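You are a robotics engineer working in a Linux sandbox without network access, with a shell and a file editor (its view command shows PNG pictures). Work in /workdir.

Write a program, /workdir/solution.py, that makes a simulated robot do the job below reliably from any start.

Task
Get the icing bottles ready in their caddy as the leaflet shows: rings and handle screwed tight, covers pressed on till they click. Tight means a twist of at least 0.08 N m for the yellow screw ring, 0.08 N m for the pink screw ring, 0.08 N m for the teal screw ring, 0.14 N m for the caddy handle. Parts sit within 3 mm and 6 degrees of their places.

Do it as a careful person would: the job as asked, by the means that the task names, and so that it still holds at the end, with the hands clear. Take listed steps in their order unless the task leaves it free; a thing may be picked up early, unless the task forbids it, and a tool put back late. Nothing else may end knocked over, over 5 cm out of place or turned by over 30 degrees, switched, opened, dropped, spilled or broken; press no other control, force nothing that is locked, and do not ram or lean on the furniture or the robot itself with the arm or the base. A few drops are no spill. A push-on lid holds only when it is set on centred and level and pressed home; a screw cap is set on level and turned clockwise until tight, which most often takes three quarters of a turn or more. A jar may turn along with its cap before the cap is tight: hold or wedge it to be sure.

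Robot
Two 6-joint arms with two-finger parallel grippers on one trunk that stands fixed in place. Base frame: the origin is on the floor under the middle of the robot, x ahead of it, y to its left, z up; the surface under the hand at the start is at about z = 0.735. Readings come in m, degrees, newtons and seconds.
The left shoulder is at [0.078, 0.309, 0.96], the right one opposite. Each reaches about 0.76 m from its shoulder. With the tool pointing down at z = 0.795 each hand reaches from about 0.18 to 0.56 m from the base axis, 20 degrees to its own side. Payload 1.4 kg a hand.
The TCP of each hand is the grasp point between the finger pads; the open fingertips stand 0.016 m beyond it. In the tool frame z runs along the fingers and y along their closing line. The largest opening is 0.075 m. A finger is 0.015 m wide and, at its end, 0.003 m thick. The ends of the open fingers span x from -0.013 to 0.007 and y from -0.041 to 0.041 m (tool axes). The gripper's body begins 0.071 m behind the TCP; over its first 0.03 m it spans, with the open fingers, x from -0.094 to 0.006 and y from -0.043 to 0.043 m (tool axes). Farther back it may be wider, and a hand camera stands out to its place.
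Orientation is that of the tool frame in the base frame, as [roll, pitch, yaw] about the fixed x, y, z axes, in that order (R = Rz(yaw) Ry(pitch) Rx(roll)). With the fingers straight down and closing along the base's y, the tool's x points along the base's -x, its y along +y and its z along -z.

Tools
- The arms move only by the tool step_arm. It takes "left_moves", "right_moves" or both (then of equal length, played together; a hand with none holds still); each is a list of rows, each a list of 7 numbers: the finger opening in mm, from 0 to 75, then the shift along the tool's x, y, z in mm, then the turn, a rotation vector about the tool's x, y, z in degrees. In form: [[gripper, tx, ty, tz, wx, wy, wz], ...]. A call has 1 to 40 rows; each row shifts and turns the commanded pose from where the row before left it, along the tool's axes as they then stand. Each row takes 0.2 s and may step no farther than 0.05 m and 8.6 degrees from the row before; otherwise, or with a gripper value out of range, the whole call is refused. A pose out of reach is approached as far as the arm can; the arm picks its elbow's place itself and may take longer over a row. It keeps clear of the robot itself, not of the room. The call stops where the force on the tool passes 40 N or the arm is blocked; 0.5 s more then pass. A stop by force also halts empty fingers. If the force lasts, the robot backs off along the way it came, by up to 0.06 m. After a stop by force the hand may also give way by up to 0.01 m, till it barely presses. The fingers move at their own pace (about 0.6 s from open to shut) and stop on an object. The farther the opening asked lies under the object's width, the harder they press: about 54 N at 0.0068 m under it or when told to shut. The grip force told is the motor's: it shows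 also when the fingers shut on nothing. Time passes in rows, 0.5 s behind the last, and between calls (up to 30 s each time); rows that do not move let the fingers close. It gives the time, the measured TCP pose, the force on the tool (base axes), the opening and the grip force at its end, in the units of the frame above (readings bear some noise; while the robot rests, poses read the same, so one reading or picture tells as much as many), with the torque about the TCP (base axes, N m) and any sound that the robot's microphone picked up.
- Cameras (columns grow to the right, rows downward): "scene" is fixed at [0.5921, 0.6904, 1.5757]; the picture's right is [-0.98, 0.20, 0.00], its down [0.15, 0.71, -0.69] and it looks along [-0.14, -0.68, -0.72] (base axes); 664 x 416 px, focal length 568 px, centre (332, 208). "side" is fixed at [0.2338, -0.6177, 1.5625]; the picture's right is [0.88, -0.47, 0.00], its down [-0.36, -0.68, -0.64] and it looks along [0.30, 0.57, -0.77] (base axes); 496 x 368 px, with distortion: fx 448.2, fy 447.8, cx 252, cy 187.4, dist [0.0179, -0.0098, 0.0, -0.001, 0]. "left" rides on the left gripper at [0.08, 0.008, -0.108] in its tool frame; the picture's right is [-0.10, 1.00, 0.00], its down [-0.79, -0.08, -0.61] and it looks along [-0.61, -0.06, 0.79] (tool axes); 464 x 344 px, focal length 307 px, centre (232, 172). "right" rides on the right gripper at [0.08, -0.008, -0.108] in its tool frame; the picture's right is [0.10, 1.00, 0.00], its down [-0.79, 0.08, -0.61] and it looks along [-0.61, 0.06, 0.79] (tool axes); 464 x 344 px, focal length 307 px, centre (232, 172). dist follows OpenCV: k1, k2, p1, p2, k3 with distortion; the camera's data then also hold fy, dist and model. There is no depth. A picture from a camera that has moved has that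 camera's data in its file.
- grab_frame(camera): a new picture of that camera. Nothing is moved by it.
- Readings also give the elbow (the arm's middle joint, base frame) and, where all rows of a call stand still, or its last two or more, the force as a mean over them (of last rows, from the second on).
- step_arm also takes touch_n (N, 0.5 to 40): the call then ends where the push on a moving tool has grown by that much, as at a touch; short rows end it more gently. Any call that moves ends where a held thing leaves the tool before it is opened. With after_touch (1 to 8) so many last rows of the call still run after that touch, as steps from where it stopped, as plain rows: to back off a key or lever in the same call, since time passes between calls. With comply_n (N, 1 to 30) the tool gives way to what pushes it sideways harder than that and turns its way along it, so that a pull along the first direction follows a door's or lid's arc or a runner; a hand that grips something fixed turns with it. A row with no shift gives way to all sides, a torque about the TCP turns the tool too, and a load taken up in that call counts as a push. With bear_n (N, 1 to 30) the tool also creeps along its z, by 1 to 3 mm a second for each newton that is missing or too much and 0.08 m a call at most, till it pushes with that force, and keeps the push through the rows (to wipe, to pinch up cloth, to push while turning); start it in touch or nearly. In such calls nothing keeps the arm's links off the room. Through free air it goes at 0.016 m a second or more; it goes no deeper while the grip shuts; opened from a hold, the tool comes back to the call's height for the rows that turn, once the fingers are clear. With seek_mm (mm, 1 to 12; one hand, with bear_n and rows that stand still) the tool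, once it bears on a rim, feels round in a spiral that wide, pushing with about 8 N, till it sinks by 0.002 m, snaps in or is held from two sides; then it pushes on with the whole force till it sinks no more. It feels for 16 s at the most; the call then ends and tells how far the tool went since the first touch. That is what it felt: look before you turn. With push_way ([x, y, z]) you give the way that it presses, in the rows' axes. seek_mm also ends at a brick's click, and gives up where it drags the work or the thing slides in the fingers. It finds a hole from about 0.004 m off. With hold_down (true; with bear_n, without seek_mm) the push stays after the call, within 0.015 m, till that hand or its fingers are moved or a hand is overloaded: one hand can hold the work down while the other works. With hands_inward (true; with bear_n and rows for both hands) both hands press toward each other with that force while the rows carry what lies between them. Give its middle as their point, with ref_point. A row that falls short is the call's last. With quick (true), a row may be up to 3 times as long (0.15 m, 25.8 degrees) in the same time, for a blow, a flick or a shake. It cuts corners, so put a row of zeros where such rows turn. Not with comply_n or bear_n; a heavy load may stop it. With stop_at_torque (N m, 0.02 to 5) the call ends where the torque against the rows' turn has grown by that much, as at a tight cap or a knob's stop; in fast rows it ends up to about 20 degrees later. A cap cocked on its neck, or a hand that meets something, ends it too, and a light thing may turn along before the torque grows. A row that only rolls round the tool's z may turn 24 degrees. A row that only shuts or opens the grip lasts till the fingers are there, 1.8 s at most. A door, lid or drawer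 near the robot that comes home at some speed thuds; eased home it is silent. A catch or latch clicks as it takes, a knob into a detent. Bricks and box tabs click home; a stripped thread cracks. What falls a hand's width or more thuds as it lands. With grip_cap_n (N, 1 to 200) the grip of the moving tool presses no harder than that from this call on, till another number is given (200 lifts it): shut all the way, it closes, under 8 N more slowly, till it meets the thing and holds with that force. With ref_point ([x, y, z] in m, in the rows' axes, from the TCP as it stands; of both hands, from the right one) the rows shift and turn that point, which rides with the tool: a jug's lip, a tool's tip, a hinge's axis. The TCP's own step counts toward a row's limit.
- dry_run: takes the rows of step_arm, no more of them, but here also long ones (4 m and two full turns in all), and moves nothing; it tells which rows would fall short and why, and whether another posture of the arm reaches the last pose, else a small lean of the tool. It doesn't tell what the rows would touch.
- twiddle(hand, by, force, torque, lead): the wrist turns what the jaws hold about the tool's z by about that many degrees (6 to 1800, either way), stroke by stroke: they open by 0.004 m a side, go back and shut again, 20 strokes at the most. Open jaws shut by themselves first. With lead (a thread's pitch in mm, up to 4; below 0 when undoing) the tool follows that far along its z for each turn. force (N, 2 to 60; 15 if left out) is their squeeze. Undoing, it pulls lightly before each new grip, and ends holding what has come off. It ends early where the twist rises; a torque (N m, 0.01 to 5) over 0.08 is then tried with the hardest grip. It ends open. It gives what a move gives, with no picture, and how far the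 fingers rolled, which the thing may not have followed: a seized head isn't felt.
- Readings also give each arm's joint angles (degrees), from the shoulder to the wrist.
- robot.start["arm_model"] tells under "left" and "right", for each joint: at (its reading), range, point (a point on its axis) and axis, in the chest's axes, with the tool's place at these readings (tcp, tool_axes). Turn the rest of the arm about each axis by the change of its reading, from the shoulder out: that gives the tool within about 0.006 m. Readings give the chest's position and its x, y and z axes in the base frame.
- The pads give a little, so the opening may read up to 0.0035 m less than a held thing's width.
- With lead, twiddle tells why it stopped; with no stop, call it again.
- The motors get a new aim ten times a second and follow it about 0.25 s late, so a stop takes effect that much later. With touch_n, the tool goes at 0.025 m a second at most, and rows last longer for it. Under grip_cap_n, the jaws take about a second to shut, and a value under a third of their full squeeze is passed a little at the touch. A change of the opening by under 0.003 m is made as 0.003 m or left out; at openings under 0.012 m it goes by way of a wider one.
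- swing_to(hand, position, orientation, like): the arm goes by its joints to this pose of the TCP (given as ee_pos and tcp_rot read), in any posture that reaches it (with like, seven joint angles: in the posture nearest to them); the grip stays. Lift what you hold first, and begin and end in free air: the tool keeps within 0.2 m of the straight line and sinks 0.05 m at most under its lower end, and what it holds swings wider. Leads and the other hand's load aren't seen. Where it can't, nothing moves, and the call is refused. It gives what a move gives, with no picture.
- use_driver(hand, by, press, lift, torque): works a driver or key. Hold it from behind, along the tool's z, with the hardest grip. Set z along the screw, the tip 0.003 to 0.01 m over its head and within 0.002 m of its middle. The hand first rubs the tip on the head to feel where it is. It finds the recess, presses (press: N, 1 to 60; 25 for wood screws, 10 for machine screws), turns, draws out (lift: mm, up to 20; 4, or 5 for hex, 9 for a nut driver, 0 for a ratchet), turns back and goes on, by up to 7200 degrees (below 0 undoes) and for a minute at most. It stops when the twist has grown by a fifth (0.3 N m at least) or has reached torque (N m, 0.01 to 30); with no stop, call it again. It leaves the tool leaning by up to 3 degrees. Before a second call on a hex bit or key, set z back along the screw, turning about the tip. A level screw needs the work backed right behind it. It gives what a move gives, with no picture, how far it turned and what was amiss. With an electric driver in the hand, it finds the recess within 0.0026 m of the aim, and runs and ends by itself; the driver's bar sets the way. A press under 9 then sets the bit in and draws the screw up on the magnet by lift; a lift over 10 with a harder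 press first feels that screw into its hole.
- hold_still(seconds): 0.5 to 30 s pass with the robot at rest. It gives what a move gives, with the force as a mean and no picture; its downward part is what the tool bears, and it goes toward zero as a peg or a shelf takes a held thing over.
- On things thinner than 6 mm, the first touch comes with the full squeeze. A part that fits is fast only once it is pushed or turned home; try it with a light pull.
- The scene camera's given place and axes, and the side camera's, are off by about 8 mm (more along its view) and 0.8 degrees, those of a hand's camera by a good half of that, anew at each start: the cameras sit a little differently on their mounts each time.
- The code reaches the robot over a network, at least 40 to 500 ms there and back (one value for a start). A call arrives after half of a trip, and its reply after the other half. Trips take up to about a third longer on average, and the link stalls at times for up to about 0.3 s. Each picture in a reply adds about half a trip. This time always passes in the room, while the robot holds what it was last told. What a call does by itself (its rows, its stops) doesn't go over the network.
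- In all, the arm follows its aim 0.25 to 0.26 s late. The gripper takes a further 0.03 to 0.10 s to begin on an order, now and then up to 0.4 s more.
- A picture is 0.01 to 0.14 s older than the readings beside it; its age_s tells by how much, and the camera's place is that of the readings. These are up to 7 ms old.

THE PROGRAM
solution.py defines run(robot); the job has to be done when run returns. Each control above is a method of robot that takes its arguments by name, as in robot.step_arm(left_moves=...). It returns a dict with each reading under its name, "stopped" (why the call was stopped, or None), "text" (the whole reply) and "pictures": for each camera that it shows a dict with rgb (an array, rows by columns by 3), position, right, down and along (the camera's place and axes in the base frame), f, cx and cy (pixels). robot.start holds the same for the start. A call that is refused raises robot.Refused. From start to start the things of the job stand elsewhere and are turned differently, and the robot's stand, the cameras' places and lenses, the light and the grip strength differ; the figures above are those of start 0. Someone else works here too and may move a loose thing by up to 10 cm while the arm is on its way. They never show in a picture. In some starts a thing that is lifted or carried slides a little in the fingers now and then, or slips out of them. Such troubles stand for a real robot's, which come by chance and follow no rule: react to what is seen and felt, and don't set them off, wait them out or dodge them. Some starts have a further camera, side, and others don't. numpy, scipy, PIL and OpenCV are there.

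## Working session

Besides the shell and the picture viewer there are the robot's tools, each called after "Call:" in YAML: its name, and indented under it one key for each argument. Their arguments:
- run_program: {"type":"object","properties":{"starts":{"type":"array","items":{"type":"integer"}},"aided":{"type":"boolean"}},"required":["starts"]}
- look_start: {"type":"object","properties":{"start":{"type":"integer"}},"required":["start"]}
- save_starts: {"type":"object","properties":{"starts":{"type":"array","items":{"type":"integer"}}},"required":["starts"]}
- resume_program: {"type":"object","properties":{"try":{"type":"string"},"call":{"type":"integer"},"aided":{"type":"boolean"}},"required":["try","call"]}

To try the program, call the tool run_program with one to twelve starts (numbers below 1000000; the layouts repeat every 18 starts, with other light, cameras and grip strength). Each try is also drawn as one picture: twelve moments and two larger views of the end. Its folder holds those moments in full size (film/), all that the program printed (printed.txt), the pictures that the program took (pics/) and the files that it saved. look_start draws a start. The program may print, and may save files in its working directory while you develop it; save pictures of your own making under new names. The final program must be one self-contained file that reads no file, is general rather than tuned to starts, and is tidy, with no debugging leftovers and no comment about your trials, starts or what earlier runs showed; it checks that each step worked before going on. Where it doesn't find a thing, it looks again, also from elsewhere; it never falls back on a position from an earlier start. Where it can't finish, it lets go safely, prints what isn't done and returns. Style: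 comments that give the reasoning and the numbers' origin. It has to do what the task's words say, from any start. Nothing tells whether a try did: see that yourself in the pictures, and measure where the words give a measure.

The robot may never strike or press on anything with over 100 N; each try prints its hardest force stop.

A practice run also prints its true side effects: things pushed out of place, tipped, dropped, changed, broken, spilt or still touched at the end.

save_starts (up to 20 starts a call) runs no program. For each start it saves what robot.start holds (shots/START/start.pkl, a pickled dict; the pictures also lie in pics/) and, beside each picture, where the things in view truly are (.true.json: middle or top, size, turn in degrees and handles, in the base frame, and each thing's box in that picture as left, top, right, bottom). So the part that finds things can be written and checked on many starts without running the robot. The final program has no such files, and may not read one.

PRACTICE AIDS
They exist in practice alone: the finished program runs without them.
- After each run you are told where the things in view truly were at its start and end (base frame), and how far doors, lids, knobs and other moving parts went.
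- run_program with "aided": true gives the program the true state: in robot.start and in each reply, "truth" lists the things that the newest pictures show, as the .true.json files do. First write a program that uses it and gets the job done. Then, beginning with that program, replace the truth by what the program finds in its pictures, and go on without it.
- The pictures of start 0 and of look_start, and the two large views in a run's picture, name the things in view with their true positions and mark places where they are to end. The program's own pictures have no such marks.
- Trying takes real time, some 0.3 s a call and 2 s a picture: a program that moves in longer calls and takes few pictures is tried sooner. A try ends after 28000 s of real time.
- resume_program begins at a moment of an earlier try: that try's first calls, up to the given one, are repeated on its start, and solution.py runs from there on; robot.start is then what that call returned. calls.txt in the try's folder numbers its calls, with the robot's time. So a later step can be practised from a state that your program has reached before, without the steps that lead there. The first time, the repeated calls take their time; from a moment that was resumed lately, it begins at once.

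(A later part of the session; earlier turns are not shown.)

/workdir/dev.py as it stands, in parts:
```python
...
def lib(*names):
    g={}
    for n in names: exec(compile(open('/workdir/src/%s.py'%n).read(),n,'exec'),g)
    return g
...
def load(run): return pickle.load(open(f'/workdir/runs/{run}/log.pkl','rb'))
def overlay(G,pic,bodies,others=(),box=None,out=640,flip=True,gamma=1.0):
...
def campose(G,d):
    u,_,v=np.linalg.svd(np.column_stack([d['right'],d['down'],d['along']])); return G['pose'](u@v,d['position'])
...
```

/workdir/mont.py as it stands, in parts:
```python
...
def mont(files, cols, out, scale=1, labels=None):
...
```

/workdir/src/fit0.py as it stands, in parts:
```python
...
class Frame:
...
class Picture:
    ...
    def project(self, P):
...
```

View /workdir/start0/pics/000_scene.png

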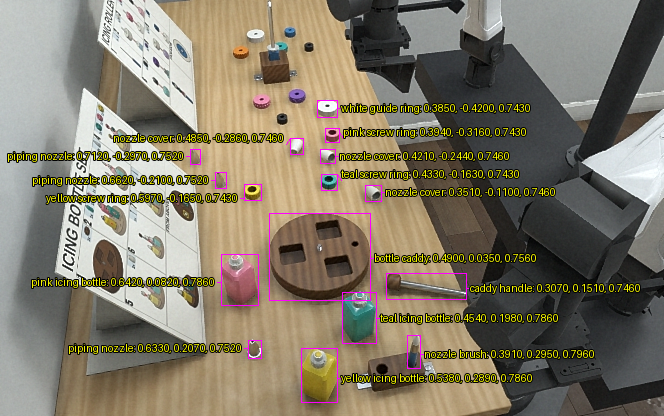

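```bash
cd /workdir && ls -la tmp pics && cat mont.py zoom.py truths.py g2.py src/exp1.py src/exp2.py && python3 truths.py | head -120
```

```text
pics:
total 8
drwxr-xr-x 2 agent agent 4096 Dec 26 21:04 .
drwxr-xr-x 8 agent agent 4096 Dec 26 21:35 ..

tmp:
total 11584
drwxr-xr-x 2 agent agent    4096 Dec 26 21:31 .
drwxr-xr-x 8 agent agent    4096 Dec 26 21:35 ..
-rw-r--r-- 1 agent agent 3267309 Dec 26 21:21 a.png
-rw-r--r-- 1 agent agent 3593539 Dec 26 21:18 b.png
-rw-r--r-- 1 agent agent 4174176 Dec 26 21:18 c.png
-rw-r--r-- 1 agent agent  808232 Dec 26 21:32 recs.pkl
import sys, numpy as np
from PIL import Image, ImageDraw
def mont(files, cols, out, scale=1, labels=None):
    ims=[Image.open(f).convert('RGB') if isinstance(f,str) else Image.fromarray(f) for f in files]
    ims=[im.resize((int(im.width*scale),int(im.height*scale)),Image.LANCZOS) for im in ims]
    w=max(i.width for i in ims); h=max(i.height for i in ims)
    rows=(len(ims)+cols-1)//cols
    M=Image.new('RGB',(w*cols,h*rows))
    for k,im in enumerate(ims):
        d=ImageDraw.Draw(im)
        lab=labels[k] if labels else (files[k][-30:] if isinstance(files[k],str) else str(k))
        d.text((3,3),lab,fill=(255,0,0))
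        M.paste(im,((k%cols)*w,(k//cols)*h))
    M.save(out)
if __name__=='__main__':
    mont(sys.argv[4:],int(sys.argv[2]),sys.argv[1],float(sys.argv[3]))
import pickle,cv2,numpy as np
from mont import mont
def load(run): return pickle.load(open(f'/workdir/runs/{run}/log.pkl','rb'))
def pic(l): return list(l[1]['pictures'].values())[0]
def crop(im,cx,cy,w,h,out=480):
    s=out/w
    M=np.array([[s,0,-(cx-w/2)*s],[0,s,-(cy-h/2)*s]])
    return cv2.warpAffine(np.ascontiguousarray(im),M,(out,int(h*s)),flags=cv2.INTER_CUBIC)
import json,glob,pickle,numpy as np
def truth(s):
    out={}
    for f in sorted(glob.glob(f'shots/{s}/pics/*.true.json')):
        for t in json.load(open(f))['things']:
            out[(t['name'],tuple(t['centre']))]=t
    return list(out.values())
if __name__=='__main__':
  for s in range(18):
    print('---',s)
    T=truth(s)
    print(' | '.join('%s %.3f %.3f y%d%s'%(t['name'].replace(' icing bottle','B').replace(' screw ring','R').replace('piping nozzle','N').replace('nozzle cover','C').replace('bottle caddy','caddy').replace('caddy handle','H').replace('nozzle brush','brush'),t['centre'][0],t['centre'][1],t['yaw'],(' t%d'%t['tilt'] if t['tilt'] else '')) for t in sorted(T,key=lambda t:t['name'].split()[-1]+t['name'])), 'z',T[0]['foot_top_z'])
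from dev import *
G=lib('geo','fit0'); globals().update(G)
def caddy_shape(p):
    R,H,py,ph,pc,hy,hr,px,py2,sr,st,sh=p
    S=[Piece(lathe([(R,0),(R,H)],96),'any')]
    for at in ((0,py),(-px,-py2),(px,-py2)):
        S.append(Piece(octagons([(ph,pc,H)],at),'dark',UP))
    S.append(Piece(lathe([(hr,H)],24,(0,-hy)),'dark',UP))
    S.append(Piece(lathe([(sr,H),(sr,sh),(st,42)],16),'any'))
    return S
p=[95,28,52,23.5,3,66,6.5,45,26,4,3,40]
groups=[];cads=[]
for run in ('004_start12','004_start1','004_start3'):
  L=load(run)
  t=[t for l in L for t in l[1]['truth'] if t['name']=='bottle caddy'][0]
  cad=Frame(pose(rot_z(t['yaw']*DEG),t['centre'][:2]+[0.735]),shape=caddy_shape(p)); cads.append(cad)
  for l in L:
    if not l[0].startswith('caddy'): continue
    d=list(l[1]['pictures'].values())[0]
    pic=Picture(d,Frame(campose(G,d),mm=15,deg=4))
    coarse(G,pic,cad); fit([(pic,cad)],reaches=(12,10,8,6,4,3)); groups.append([(pic,cad)])
def setshape(p):
    S=caddy_shape(p)
    for c in cads: c.shape=S
p=bundle(G,groups,setshape,p,list(range(1,12)),rounds=6,reaches=(4,3,2))
mont([overlay(G,g[0][0],[g[0][1]],out=464) for g in groups[::2]],4,'tmp/a.png')
for g in groups:
    f=g[0][0].frame; print((f.local[:3,3]-f.prior[:3,3])*1000,np.degrees(logrot(f.local[:3,:3]@f.prior[:3,:3].T)))
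def cam_in_tool(h):
    sg=1 if h=='right' else -1
    along=unit([-0.6093,0.0595*sg,0.7907]); right=unit([0.0975*sg,0.9952,0]); right=unit(right-along*(right@along))
    return pose(np.column_stack([right,np.cross(along,right),along]),(0.08,-0.008*sg,-0.108))
def view(h,target,dist,heading,tilt,px=(232,110)):
    R=tool_rot(np.radians(heading),np.radians(tilt)); C=cam_in_tool(h)
    d=R@C[:3,:3]@unit([(px[0]-232)/307,(px[1]-172)/307,1])
    return pose(R,np.asarray(target)-dist*d-R@C[:3,3])
def ok(h,T):
    q=ik(h,T)
    return q is not None and (q>LOW+0.05).all() and (q<HIGH-0.05).all() and q[2]>np.radians(30)
def things(r):
    return r['truth']
def run(robot):
    A={h:Arm(robot,h) for h in('left','right')}
    tr=robot.start['truth']; print(type(tr))
    tr=tr if isinstance(tr,list) else tr['things']
    get=lambda n:[np.array(t['centre']) for t in tr if t['name']==n]
    cad=get('bottle caddy')[0]
    def clear(h,T):
        pts=[apply(T,p) for p in [(0,0.04,0.016),(0,-0.04,0.016),(0,0,0.016),(0.08,0,-0.108),(0.05,0,-0.12),(-0.09,0,-0.07),(0,0,-0.07)]]
        for p in pts:
            if p[2]<0.77: return False
            for t in tr:
                rad=max(t['size'][:2])/2+0.04 if t['tilt']<20 else t['size'][2]/2+0.04
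                if np.linalg.norm(p[:2]-t['centre'][:2])<rad and p[2]<t['foot_top_z'][1]+0.03: return False
        return True
    def goto(h,T):
        a=A[h]; z=0.91
        if np.linalg.norm(a.cmd[:3,3]-T[:3,3])>0.02:
            if a.cmd[2,3]<z: U=a.cmd.copy(); U[2,3]=z; a.go(U)
            if T[2,3]<z: U=T.copy(); U[2,3]=z; a.go(U)
        a.go(T)
    def look(h,tag,tg,dists,hds,tilts,px=(232,90)):
        az=np.degrees(np.arctan2(tg[1]-BASE[h][1],tg[0]-BASE[h][0]))
        for hd in hds:
            for tl in tilts:
                for d in dists:
                    T=view(h,tg,d,az+hd,tl,px)
                    U=T.copy();U[2,3]=max(U[2,3],0.91)
                    if ok(h,T) and ok(h,U) and clear(h,T):
                        goto(h,T); A[h].snap('%s_%d_%d_%d'%(tag,hd,tl,d*1000)); break
    home={'left':pose(tool_rot(0,0),(0.25,0.42,1.0)),'right':pose(tool_rot(0,0),(0.25,-0.42,1.0))}
    for h in A: A[h].go(home[h])
    for h in A: A[h].snap('home','scene'); A[h].snap('home','side')
    D=np.arange(0.09,0.4,0.01)
    h='right'
    look(h,'leaf',cad*[0,0,0]+(get('nozzle brush')[0]+(0.45,-0.2,0.12)),np.arange(0.25,0.5,0.02),[0],[45,60],(232,110))
    look(h,'caddy',cad,np.arange(0.2,0.4,0.02),[-30,0,30],[0,30],(232,80))
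    look(h,'caddyc',cad+(0,0,0.012),D,[0],[-10,15,45],(232,80))
    for i,p in enumerate(get('piping nozzle')):
        if p[1]<0: look(h,'noz%d'%i,p,D,[0],[0,40])
    for i,p in enumerate(get('nozzle cover')):
        if p[1]<0: look(h,'cov%d'%i,p,D,[0],[0,40])
    look(h,'ring',get('pink screw ring')[0],D,[0],[-10,20,45])
    goto(h,home[h])
    h='left'
    look(h,'leaf',(get('nozzle brush')[0]+(0.45,-0.15,0.12)),np.arange(0.25,0.5,0.02),[0],[45,60],(232,110))
    look(h,'caddy',cad,np.arange(0.2,0.4,0.02),[-30,0,30],[10],(232,80))
    look(h,'yb',get('yellow icing bottle')[0]+(0,0,0.04),D,[0],[0,30,60,75])
    look(h,'yb2',get('yellow icing bottle')[0],np.arange(0.18,0.4,0.02),[-30,20],[30,55],(232,130))
    look(h,'brush',get('nozzle brush')[0],np.arange(0.15,0.4,0.02),[0],[0,35],(232,130))
    look(h,'handle',get('caddy handle')[0],np.arange(0.15,0.4,0.02),[-40,0,40],[0,30],(232,100))
    goto(h,home[h])
    # one hand seen by the other
    A['left'].go(pose(tool_rot(np.radians(-50),np.radians(60)),(0.45,0.04,0.98)))
    for hd,tl,d in[(50,50,0.26),(70,30,0.26),(30,60,0.3)]:
        T=view('right',(0.41,0.08,0.99),d,hd,tl,(232,90))
        if ok('right',T): A['right'].go(T); A['right'].snap('hand'); A['left'].snap('hand'); A['left'].snap('hand','scene')
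    A['left'].g=0; A['left'].go(A['left'].cmd);A['left'].go(A['left'].cmd);A['left'].snap('shut'); A['right'].snap('shut')
    pickle.dump(LOG,open('log.pkl','wb'))
def main(robot):
    A={h:Arm(robot,h) for h in('left','right')}
    tr=robot.start['truth']
    cad=[np.array(t['centre']) for t in tr if t['name']=='bottle caddy'][0]
    home={'left':pose(tool_rot(0,0),(0.28,0.45,1.0)),'right':pose(tool_rot(0,0),(0.28,-0.45,1.0))}
    rng=np.random.default_rng(1)
    for h in A: A[h].go(home[h])
    def clear(T):
        return all(apply(T,p)[2]>0.89 and apply(T,p)[0]>0.24 for p in [(0,0.04,0.016),(0,-0.04,0.016),(0.08,0,-0.108),(-0.09,0,-0.07)])
    for h in A:
        a=A[h]; az=np.degrees(np.arctan2(cad[1]-BASE[h][1],cad[0]-BASE[h][0]))
        Ts=[]
        while len(Ts)<36:
            T=view(h,cad,rng.uniform(0.2,0.38),az+rng.uniform(-60,60),rng.uniform(-20,45),(232+rng.uniform(-40,40),rng.uniform(50,110)),rng.uniform(-30,30))
            if ok(h,T) and clear(T): Ts.append(T)
        cur=Ts.pop(0)
        while True:
            a.go(cur); a.snap('rand')
            if not Ts: break
            k=np.argsort([np.abs(ik(h,T)-ik(h,cur)).sum() for T in Ts])[min(len(Ts)-1,rng.integers(3))]
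            cur=Ts.pop(k)
        for d in np.arange(0.2,0.5,0.01):
            T=view(h,cad,d,az,15,(232,80))
            if ok(h,T) and clear(T) and T[2,3]>0.91: break
        a.go(T); q0=ik(h,T)
        for j in range(6):
            amp=[0.6,0.6,0.6,1.5,1.5,1.5][j]
            for k in [3,2,1,0,-1,-2,-3,-2,-1,0,1,2,3,0]:
                q=q0.copy(); q[j]+=np.radians(amp*k); a.go(fk(h,q)); a.snap('joint%d'%j)
        a.go(pose(tool_rot(0,0),(0.45,0.15*SIDE[h]*-1,0.89)))
        for g in (75,60,45,30,20,12,0,75):
            a.g=g; a.go(a.cmd,rest=2); a.snap('open%d'%g)
        a.go(pose(tool_rot(0,0),(0.4,0.2*SIDE[h]*-1,0.95))); a.go(home[h])
--- 0
pinkB 0.642 0.082 y37 | tealB 0.454 0.198 y18 | yellowB 0.538 0.289 y-37 | brush 0.391 0.295 y-90 | caddy 0.490 0.035 y-90 | C 0.351 -0.110 y19 t97 | C 0.421 -0.244 y32 t97 | C 0.485 -0.286 y154 t97 | H 0.307 0.151 y-128 t87 | N 0.662 -0.210 y56 | N 0.633 0.207 y69 | N 0.712 -0.297 y48 | pinkR 0.394 -0.316 y-30 | tealR 0.433 -0.163 y-159 | white guide ring 0.385 -0.420 y-90 | yellowR 0.597 -0.165 y-16 z [0.735, 0.777]
--- 1
pinkB 0.424 -0.130 y-127 | tealB 0.574 -0.069 y-88 | yellowB 0.593 0.101 y-18 | brush 0.341 0.295 y-90 | caddy 0.440 0.035 y-90 | C 0.471 -0.245 y-129 t97 | C 0.263 -0.062 y38 t97 | C 0.540 -0.231 y147 t97 | H 0.412 0.200 y-8 t87 | N 0.471 -0.196 y-153 | N 0.239 -0.212 y-127 | N 0.304 -0.107 y-91 | pinkR 0.350 -0.202 y-102 | tealR 0.395 -0.275 y-119 | white guide ring 0.335 -0.420 y-90 | yellowR 0.296 0.056 y115 z [0.735, 0.777]
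--- 2
pinkB 0.357 0.186 y-158 | tealB 0.620 0.192 y104 | yellowB 0.469 0.181 y-53 | brush 0.441 0.295 y-90 | caddy 0.540 0.035 y-90 | C 0.343 -0.121 y36 t97 | C 0.491 -0.232 y-112 t97 | C 0.725 0.049 y-112 t97 | H 0.625 0.324 y41 t87 | N 0.339 0.022 y3 | N 0.381 -0.010 y-84 | N 0.388 0.050 y57 | pinkR 0.379 -0.242 y173 | tealR 0.732 -0.206 y177 | white guide ring 0.435 -0.420 y-90 | yellowR 0.608 -0.296 y62 z [0.735, 0.777]
--- 3
pinkB 0.271 0.083 y63 | tealB 0.418 0.198 y119 | yellowB 0.338 0.195 y-12 | brush 0.341 0.295 y-90 | caddy 0.427 0.005 y-85 | C 0.608 -0.079 y-95 t97 | C 0.413 -0.181 y24 t97 | C 0.361 -0.177 y-4 t97 | H 0.604 0.203 y119 t87 | N 0.494 0.180 y108 | N 0.519 -0.311 y51 | N 0.564 0.107 y-172 | pinkR 0.307 -0.264 y-118 | tealR 0.283 -0.072 y-73 | white guide ring 0.335 -0.420 y-90 | yellowR 0.496 -0.147 y180 z [0.735, 0.777]
--- 4
pinkB 0.445 -0.101 y-140 | tealB 0.749 -0.152 y-137 | yellowB 0.401 0.090 y-66 | brush 0.491 0.245 y-90 | caddy 0.595 -0.001 y-92 | C 0.524 -0.364 y9 t97 | C 0.668 -0.130 y179 t97 | C 0.579 -0.351 y-4 t97 | H 0.597 0.164 y15 t87 | N 0.603 -0.281 y-31 | N 0.425 -0.328 y168 | N 0.412 -0.016 y-32 | pinkR 0.491 -0.243 y-85 | tealR 0.458 -0.385 y-147 | white guide ring 0.485 -0.470 y-90 | yellowR 0.629 -0.214 y-88 z [0.735, 0.777]
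--- 5
pinkB 0.336 0.260 y33 | tealB 0.514 0.270 y-67 | yellowB 0.654 0.314 y-9 | brush 0.391 0.345 y-90 | caddy 0.522 0.120 y-84 | C 0.339 -0.036 y-154 t97 | C 0.475 -0.219 y-30 t97 | C 0.491 -0.064 y122 t97 | H 0.661 0.128 y-92 t87 | N 0.636 -0.086 y26 | N 0.311 0.130 y30 | N 0.564 -0.202 y-117 | pinkR 0.317 -0.166 y16 | tealR 0.514 -0.146 y-83 | white guide ring 0.385 -0.370 y-90 | yellowR 0.662 -0.144 y-33 z [0.735, 0.777]
--- 6
pinkB 0.296 0.105 y-14 | tealB 0.532 0.324 y-82 | yellowB 0.362 0.307 y-86 | brush 0.391 0.395 y-90 | caddy 0.490 0.135 y-90 | C 0.624 0.093 y123 t97 | C 0.477 -0.085 y-174 t97 | C 0.356 -0.147 y33 t97 | H 0.662 0.201 y-58 t87 | N 0.360 0.251 y-171 | N 0.628 -0.226 y75 | N 0.558 -0.249 y122 | pinkR 0.535 -0.132 y-170 | tealR 0.304 -0.114 y-180 | white guide ring 0.385 -0.320 y-90 | yellowR 0.355 0.101 y-179 z [0.735, 0.777]
--- 7
pinkB 0.249 0.113 y38 | tealB 0.448 0.120 y10 | yellowB 0.566 0.187 y122 | brush 0.341 0.195 y-90 | caddy 0.440 -0.065 y-90 | C 0.623 -0.140 y-5 t97 | C 0.525 -0.271 y85 t97 | C 0.289 -0.235 y-154 t97 | H 0.350 0.113 y-47 t87 | N 0.629 -0.317 y24 | N 0.249 -0.358 y115 | N 0.480 -0.207 y-119 | pinkR 0.283 -0.157 y-71 | tealR 0.403 -0.301 y-116 | white guide ring 0.335 -0.520 y-90 | yellowR 0.606 -0.041 y67 z [0.735, 0.777]
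--- 8
pinkB 0.326 0.216 y110 | tealB 0.661 0.338 y47 | yellowB 0.536 0.276 y-72 | brush 0.391 0.345 y-90 | caddy 0.520 0.086 y-91 | C 0.406 -0.194 y-141 t97 | C 0.426 -0.073 y173 t97 | C 0.573 -0.184 y-65 t97 | H 0.342 0.104 y32 t87 | N 0.412 0.253 y-171 | N 0.387 -0.124 y176 | N 0.318 -0.296 y8 | pinkR 0.655 0.167 y-148 | tealR 0.371 -0.069 y-70 | white guide ring 0.385 -0.370 y-90 | yellowR 0.604 -0.122 y-177 z [0.735, 0.777]
--- 9
pinkB 0.467 0.250 y-145 | tealB 0.679 0.029 y4 | yellowB 0.570 0.348 y-50 | brush 0.391 0.345 y-90 | caddy 0.490 0.085 y-90 | C 0.559 -0.082 y173 t97 | C 0.483 -0.057 y-138 t97 | C 0.335 -0.138 y-15 t97 | H 0.675 0.262 y82 t87 | N 0.302 0.098 y153 | N 0.684 -0.067 y57 | N 0.450 -0.197 y-49 | pinkR 0.352 0.154 y22 | tealR 0.354 0.033 y78 | white guide ring 0.385 -0.370 y-90 | yellowR 0.592 -0.253 y144 z [0.735, 0.777]
--- 10
pinkB 0.414 0.227 y-96 | tealB 0.298 0.228 y175 | yellowB 0.622 0.250 y-45 | brush 0.391 0.295 y-90 | caddy 0.510 0.048 y-88 | C 0.439 -0.153 y-60 t97 | C 0.535 -0.086 y4 t97 | C 0.558 -0.325 y18 t97 | H 0.329 0.023 y80 t87 | N 0.554 0.204 y67 | N 0.436 -0.232 y71 | N 0.495 -0.197 y117 | pinkR 0.646 -0.023 y114 | tealR 0.319 0.144 y45 | white guide ring 0.385 -0.420 y-90 | yellowR 0.588 -0.171 y158 z [0.735, 0.777]
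--- 11
pinkB 0.324 0.150 y23 | tealB 0.309 0.236 y-5 | yellowB 0.631 0.198 y-123 | brush 0.391 0.295 y-90 | caddy 0.483 0.034 y-92 | C 0.541 -0.183 y154 t97 | C 0.347 -0.112 y-36 t97 | C 0.356 -0.229 y26 t97 | H 0.504 0.278 y-105 t87 | N 0.475 -0.341 y69 | N 0.526 -0.104 y-19 | N 0.593 -0.184 y-126 | pinkR 0.445 -0.222 y-106 | tealR 0.629 -0.097 y-1 | white guide ring 0.385 -0.420 y-90 | yellowR 0.629 0.088 y-144 z [0.735, 0.777]
--- 12
pinkB 0.522 0.071 y168 | tealB 0.627 0.027 y156 | yellowB 0.500 0.260 y151 | brush 0.341 0.245 y-90 | caddy 0.332 0.055 y63 | C 0.420 -0.339 y176 t97 | C 0.481 -0.300 y39 t97 | C 0.540 -0.040 y-110 t97 | H 0.381 0.293 y155 t87 | N 0.428 -0.252 y38 | N 0.531 -0.158 y162 | N 0.317 -0.284 y-115 | pinkR 0.275 -0.176 y-139 | tealR 0.585 -0.127 y-24 | white guide ring 0.335 -0.470 y-90 | yellowR 0.308 -0.379 y-177 z [0.735, 0.777]
--- 13
pinkB 0.319 0.193 y111 | tealB 0.322 0.450 y-26 | yellowB 0.356 0.292 y11 | brush 0.391 0.395 y-90 | caddy 0.493 0.149 y-85 | C 0.460 -0.051 y-99 t97 | C 0.460 -0.102 y147 t97 | C 0.365 -0.175 y-14 t97 | H 0.650 0.314 y7 t87 | N 0.328 0.094 y116 | N 0.359 -0.011 y169 | N 0.636 0.193 y47 | pinkR 0.527 -0.150 y-3 | tealR 0.606 -0.115 y8 | white guide ring 0.385 -0.320 y-90 | yellowR 0.510 -0.247 y89 z [0.735, 0.777]
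--- 14
pinkB 0.611 0.275 y-30 | tealB 0.423 0.462 y-63 | yellowB 0.395 0.232 y-71 | brush 0.391 0.395 y-90 | caddy 0.489 0.088 y-94 | C 0.309 0.132 y-161 t97 | C 0.671 -0.145 y-164 t97 | C 0.413 -0.046 y145 t97 | H 0.309 0.260 y72 t87 | N 0.440 0.340 y3 | N 0.698 0.167 y93 | N 0.515 0.342 y-100 | pinkR 0.471 -0.163 y149 | tealR 0.415 -0.239 y-4 | white guide ring 0.385 -0.320 y-90 | yellowR 0.587 -0.055 y96 z [0.735, 0.777]
--- 15
pinkB 0.670 0.104 y-40 | tealB 0.587 -0.275 y-176 | yellowB 0.510 0.231 y29 | brush 0.391 0.195 y-90 | caddy 0.490 -0.065 y-90 | C 0.427 -0.356 y-93 t97 | C 0.339 -0.288 y-167 t97 | C 0.642 -0.091 y160 t97 | H 0.298 -0.011 y112 t91 | N 0.434 -0.282 y115 | N 0.495 -0.411 y42 | N 0.330 -0.184 y-121 | pinkR 0.587 -0.400 y-103 | tealR 0.420 -0.200 y137 | white guide ring 0.385 -0.520 y-90 | yellowR 0.630 -0.015 y123 z [0.735, 0.777]
--- 16
pinkB 0.430 0.236 y-104 | tealB 0.379 -0.042 y-58 | yellowB 0.547 0.326 y-106 | brush 0.441 0.295 y-90 | caddy 0.531 0.039 y-89 | C 0.552 -0.347 y117 t97 | C 0.401 -0.358 y173 t97 | C 0.512 -0.190 y-171 t97 | H 0.653 0.276 y-51 t87 | N 0.486 0.184 y165 | N 0.672 -0.160 y-109 | N 0.693 0.088 y-73 | pinkR 0.566 -0.169 y172 | tealR 0.392 -0.119 y138 | white guide ring 0.435 -0.420 y-90 | yellowR 0.406 -0.190 y159 z [0.735, 0.777]
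--- 17
pinkB 0.486 0.077 y-83 | tealB 0.290 -0.082 y35 | yellowB 0.695 0.172 y-143 | brush 0.341 0.195 y-90 | caddy 0.507 -0.068 y-93 | C 0.462 -0.208 y-115 t97 | C 0.564 -0.223 y156 t97 | C 0.317 -0.378 y-169 t97 | H 0.524 0.209 y6 t87 | N 0.384 -0.285 y-82 | N 0.516 -0.310 y55 | N 0.386 -0.412 y16 | pinkR 0.491 -0.439 y73 | tealR 0.352 -0.206 y167 | white guide ring 0.335 -0.520 y-90 | yellowR 0.273 0.009 y-168 z [0.735, 0.777]
```

```bash
cd /workdir && cat > v1.py <<'E'
from dev import *
from zoom import crop
for run in ('004_start12','004_start1','004_start3'):
    L=load(run)
    print(run,[(i,l[0]) for i,l in enumerate(L)])
L=load('004_start1')
ims=[];lab=[]
for i,l in enumerate(L):
    if l[0].startswith('leaf'):
        d=list(l[1]['pictures'].values())[0]; ims.append(np.ascontiguousarray(d['rgb'][::-1,::-1])); lab.append(l[0])
mont(ims,2,'tmp/a.png',2,lab)
E
python3 v1.py
```

```text
004_start12 [(0, 'home'), (1, 'home'), (2, 'home'), (3, 'home'), (4, 'leaf_0_45_370'), (5, 'leaf_0_60_250'), (6, 'caddy_-30_0_240'), (7, 'caddy_-30_30_200'), (8, 'caddy_0_0_240'), (9, 'caddy_0_30_200'), (10, 'caddy_30_0_240'), (11, 'caddy_30_30_200'), (12, 'caddyc_0_15_179'), (13, 'caddyc_0_45_179'), (14, 'noz0_0_0_189'), (15, 'noz0_0_40_199'), (16, 'noz1_0_40_199'), (17, 'noz2_0_0_189'), (18, 'noz2_0_40_279'), (19, 'cov0_0_0_199'), (20, 'cov0_0_40_199'), (21, 'cov1_0_0_189'), (22, 'cov1_0_40_219'), (23, 'cov2_0_40_199'), (24, 'ring_0_-10_179'), (25, 'ring_0_20_179'), (26, 'leaf_0_45_310'), (27, 'leaf_0_60_250'), (28, 'caddy_-30_10_200'), (29, 'caddy_0_10_200'), (30, 'caddy_30_10_200'), (31, 'yb_0_30_179'), (32, 'yb_0_60_219'), (33, 'yb2_-30_30_239'), (34, 'yb2_-30_55_219'), (35, 'yb2_20_30_239'), (36, 'yb2_20_55_359'), (37, 'brush_0_0_249'), (38, 'brush_0_35_209'), (39, 'handle_-40_0_289'),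 (40, 'handle_-40_30_209'), (41, 'handle_0_0_289'), (42, 'handle_0_30_269'), (43, 'handle_40_0_209'), (44, 'handle_40_30_289'), (45, 'hand'), (46, 'hand'), (47, 'hand'), (48, 'hand'), (49, 'hand'), (50, 'hand'), (51, 'hand'), (52, 'hand'), (53, 'hand'), (54, 'shut'), (55, 'shut')]
004_start1 [(0, 'home'), (1, 'home'), (2, 'home'), (3, 'home'), (4, 'leaf_0_45_390'), (5, 'leaf_0_60_270'), (6, 'caddy_-30_30_200'), (7, 'caddy_0_30_200'), (8, 'caddy_30_30_200'), (9, 'caddyc_0_15_179'), (10, 'caddyc_0_45_179'), (11, 'noz0_0_0_259'), (12, 'noz0_0_40_249'), (13, 'noz1_0_0_189'), (14, 'noz2_0_0_189'), (15, 'noz2_0_40_199'), (16, 'cov0_0_0_199'), (17, 'cov0_0_40_209'), (18, 'cov1_0_0_199'), (19, 'cov1_0_40_219'), (20, 'cov2_0_40_219'), (21, 'ring_0_-10_199'), (22, 'ring_0_20_179'), (23, 'ring_0_45_189'), (24, 'leaf_0_45_290'), (25, 'leaf_0_60_250'), (26, 'caddy_-30_10_200'), (27, 'caddy_0_10_200'), (28, 'caddy_30_10_200'), (29, 'yb_0_30_179'), (30, 'yb_0_60_219'), (31, 'yb_0_75_209'), (32, 'yb2_-30_30_239'), (33, 'yb2_-30_55_259'), (34, 'yb2_20_30_239'), (35, 'yb2_20_55_299'), (36, 'brush_0_0_249'), (37, 'brush_0_35_209'), (38, 'handle_-40_0_209'), (39, 'handle_-40_30_229'), (40, 'handle_0_0_209'), (41, 'handle_0_30_209'), (42, 'handle_40_0_209'), (43, 'handle_40_30_229'), (44, 'hand'), (45, 'hand'), (46, 'hand'), (47, 'hand'), (48, 'hand'), (49, 'hand'), (50, 'hand'), (51, 'hand'), (52, 'hand'), (53, 'shut'), (54, 'shut')]
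004_start3 [(0, 'home'), (1, 'home'), (2, 'home'), (3, 'home'), (4, 'leaf_0_45_390'), (5, 'leaf_0_60_270'), (6, 'caddy_-30_30_200'), (7, 'caddy_0_30_200'), (8, 'caddy_30_30_200'), (9, 'caddyc_0_15_179'), (10, 'caddyc_0_45_179'), (11, 'noz1_0_0_259'), (12, 'noz1_0_40_199'), (13, 'cov0_0_40_199'), (14, 'cov1_0_0_189'), (15, 'cov1_0_40_199'), (16, 'cov2_0_0_189'), (17, 'cov2_0_40_199'), (18, 'ring_0_-10_179'), (19, 'ring_0_20_179'), (20, 'leaf_0_45_290'), (21, 'leaf_0_60_250'), (22, 'caddy_-30_10_200'), (23, 'caddy_0_10_200'), (24, 'caddy_30_10_200'), (25, 'yb_0_0_179'), (26, 'yb_0_30_179'), (27, 'yb2_-30_30_299'), (28, 'yb2_-30_55_279'), (29, 'yb2_20_30_239'), (30, 'yb2_20_55_319'), (31, 'brush_0_0_249'), (32, 'brush_0_35_209'), (33, 'handle_-40_30_209'), (34, 'handle_0_30_209'), (35, 'handle_40_30_209'), (36, 'hand'), (37, 'hand'), (38, 'hand'), (39, 'hand'), (40, 'hand'), (41, 'hand'), (42, 'hand'), (43, 'hand'), (44, 'hand'), (45, 'shut'), (46, 'shut')]
```

View /workdir/tmp/a.png

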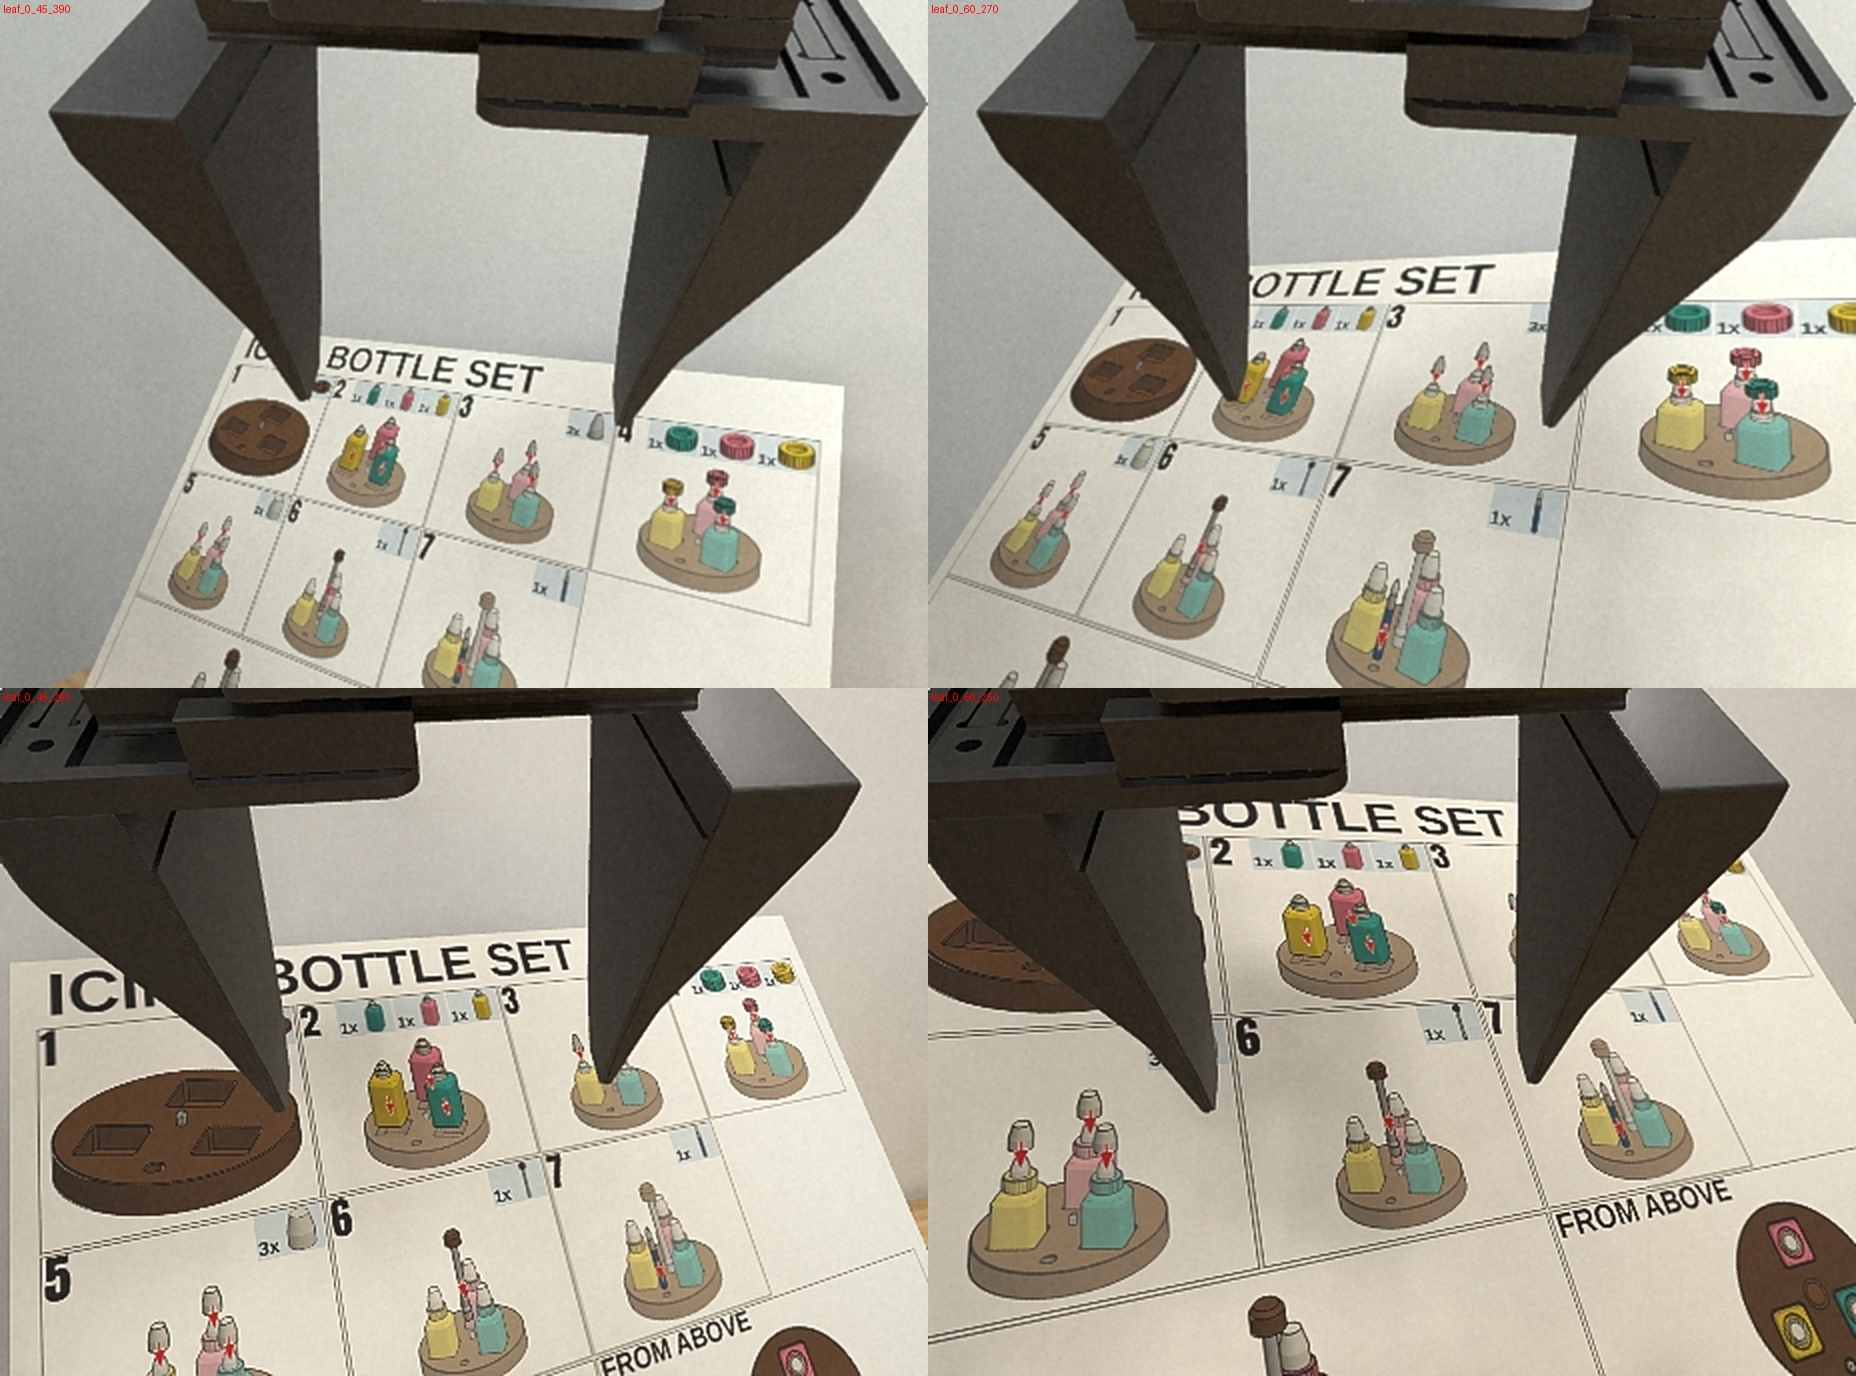

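```bash
cd /workdir && cat > v1.py <<'E'
from dev import *
G=lib('geo','fit0'); globals().update(G)
names={'noz':'piping nozzle','cov':'nozzle cover','rin':'pink screw ring','yb_':'yellow icing bottle','yb2':'yellow icing bottle','bru':'nozzle brush','han':'caddy handle'}
ims=[];lab=[]
for run in ('004_start12','004_start1'):
  L=load(run)
  for i,l in enumerate(L):
    k=l[0][:3]
    if k in names and l[0]!='hand':
        d=list(l[1]['pictures'].values())[0]; pic=Picture(d,Frame(campose(G,d)))
        ts=[t for t in l[1]['truth'] if t['name']==names[k]]
        if not ts: continue
        uv=[pic.project(np.array(t['centre'])) for t in ts]
        j=np.argmin([np.linalg.norm(u[0]-(232,100)) for u in uv]); u,z=uv[j]
        w=float(max(ts[j]['size'])*307/z[...]*1.3+40)
        ims.append(overlay(G,pic,[],box=(u[0]-w/2,u[1]-w/2,w,w),out=240)); lab.append(l[0])
mont(ims,8,'tmp/a.png',1,lab)
E
python3 v1.py
```

```text
(no output)
```

View /workdir/tmp/a.png

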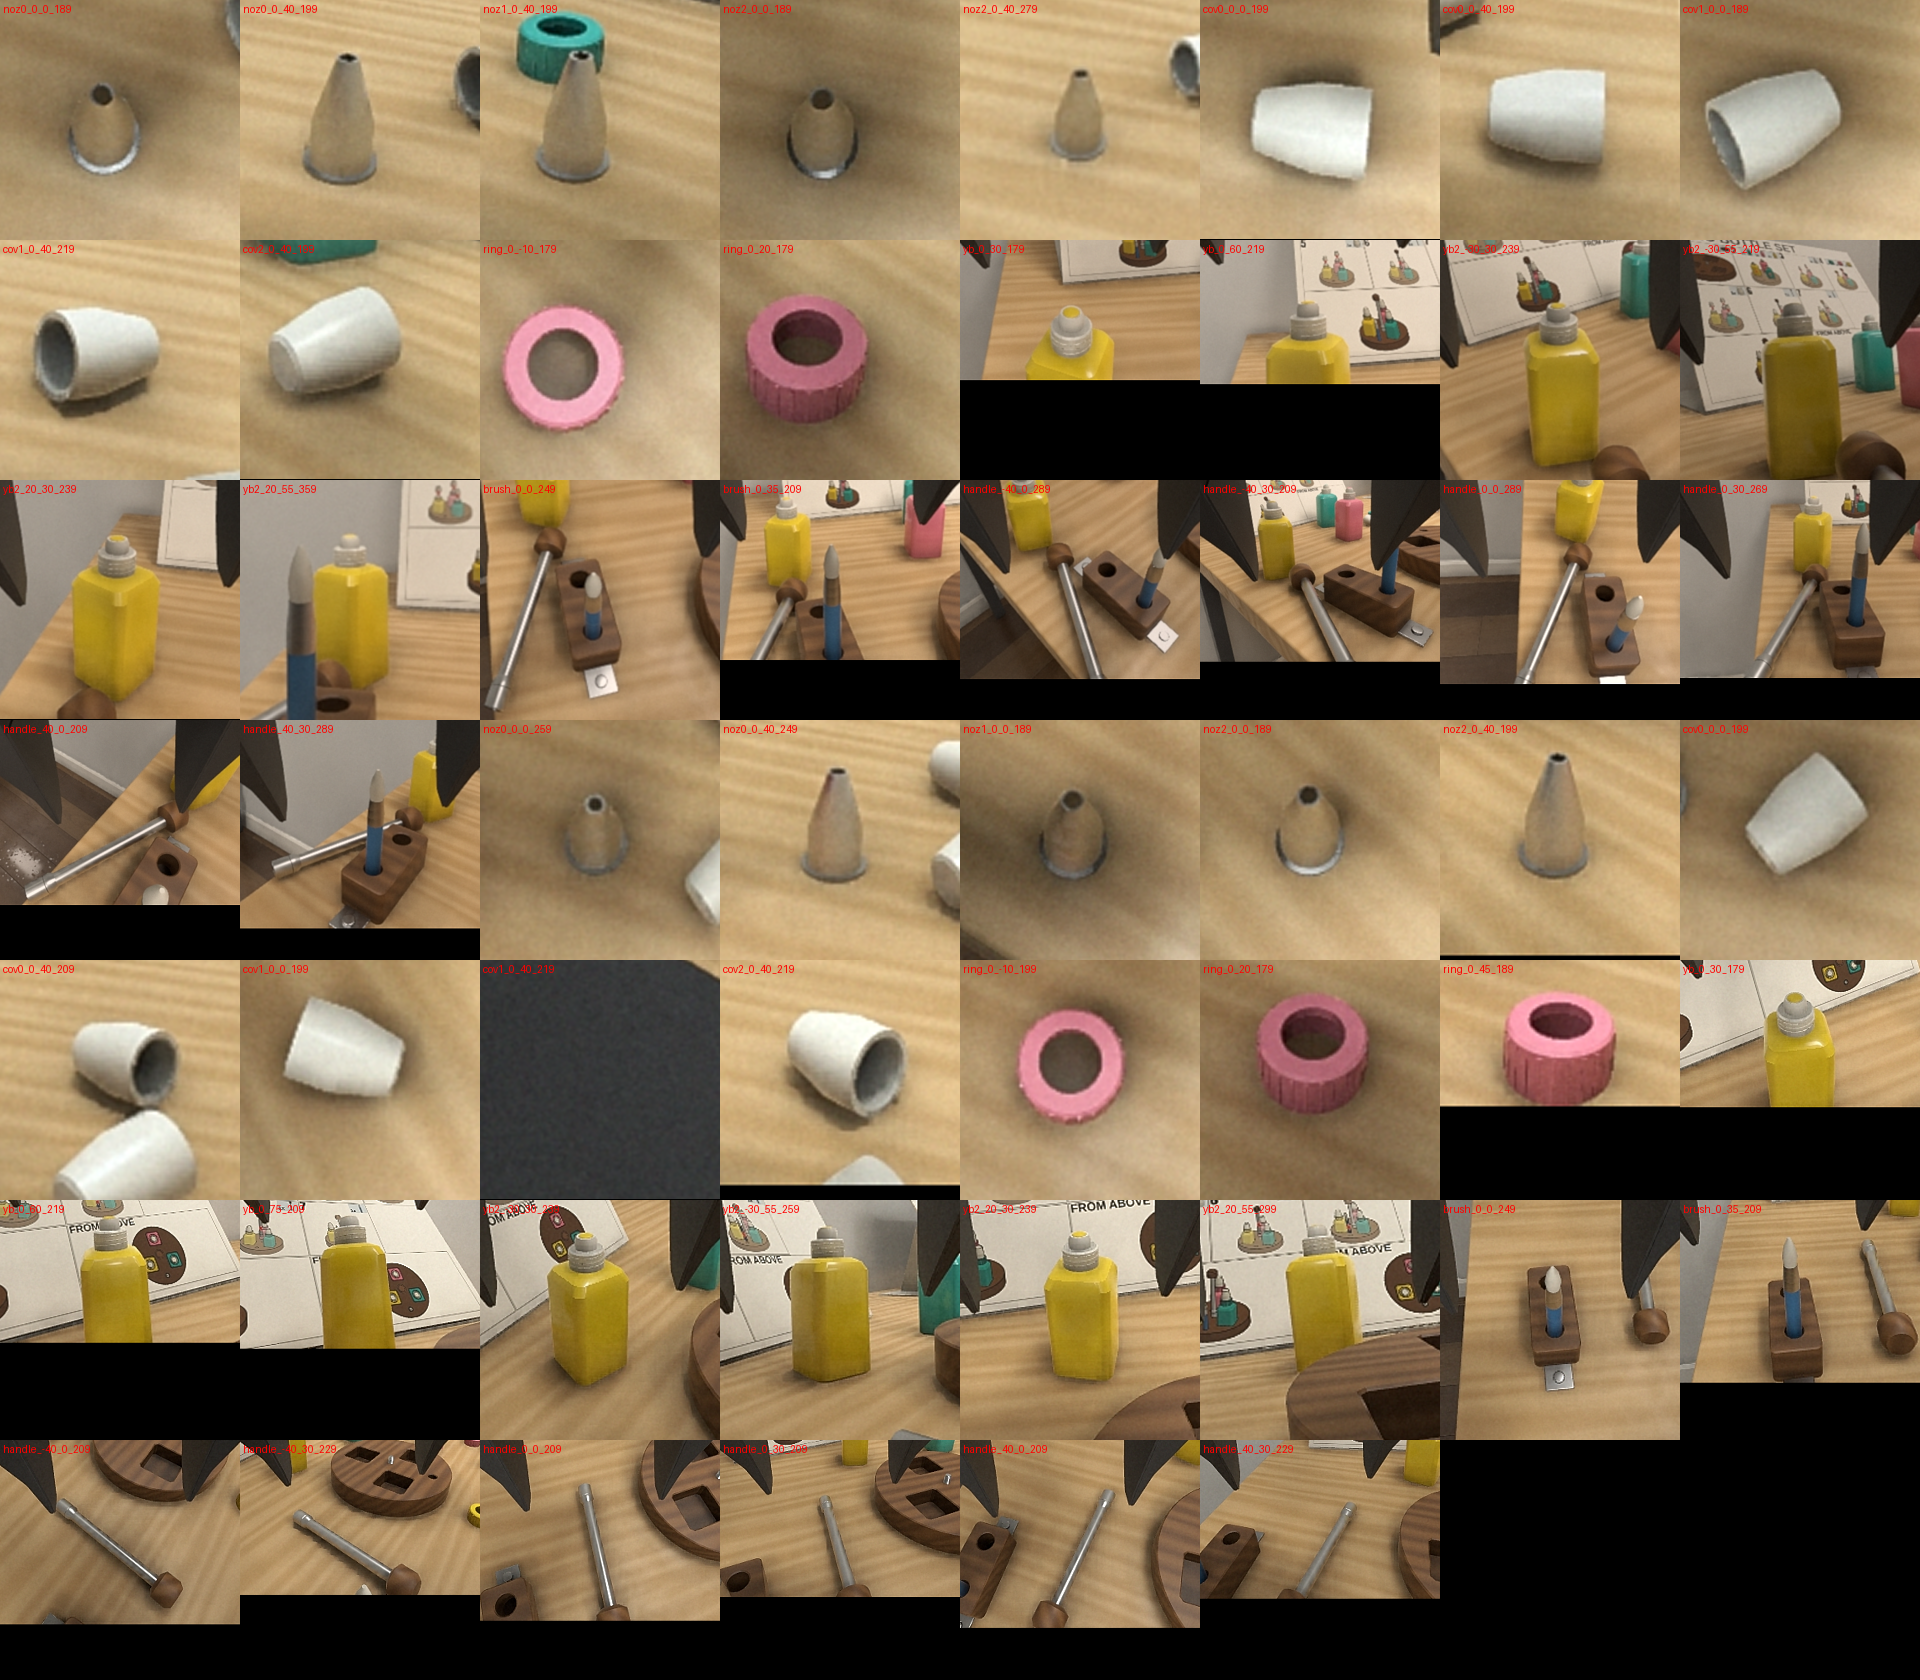

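```bash
cd /workdir && cat > v1.py <<'E'
from dev import *
G=lib('geo','fit0'); globals().update(G)
ims=[];lab=[]
L=load('005_start1')
for i,l in enumerate(L):
    if l[0]=='note' and l[1]=='snap' and l[2].startswith('open') and l[2] in('open75','open45','open20','open0'):
        r=L[i+1][2]; (h,d),=r['pictures'].items()
        if h=='right' and len(ims)<4:
            ims.append(np.ascontiguousarray((255*(d['rgb']/255.)**0.55).astype('uint8')[::-1,::-1])); lab.append(h+l[2])
mont(ims,2,'tmp/a.png',2,lab)
ims=[];lab=[]
for run in ('004_start1','004_start3'):
  L=load(run)
  for i,l in enumerate(L):
    if l[0] in('hand','shut'):
        (h,d),=l[1]['pictures'].items()
        if h=='right': ims.append(np.ascontiguousarray((255*(d['rgb']/255.)**0.6).astype('uint8')[::-1,::-1])); lab.append(h+l[0])
mont(ims[:6],3,'tmp/b.png',1.4,lab)
E
python3 v1.py
```

```text
(no output)
```

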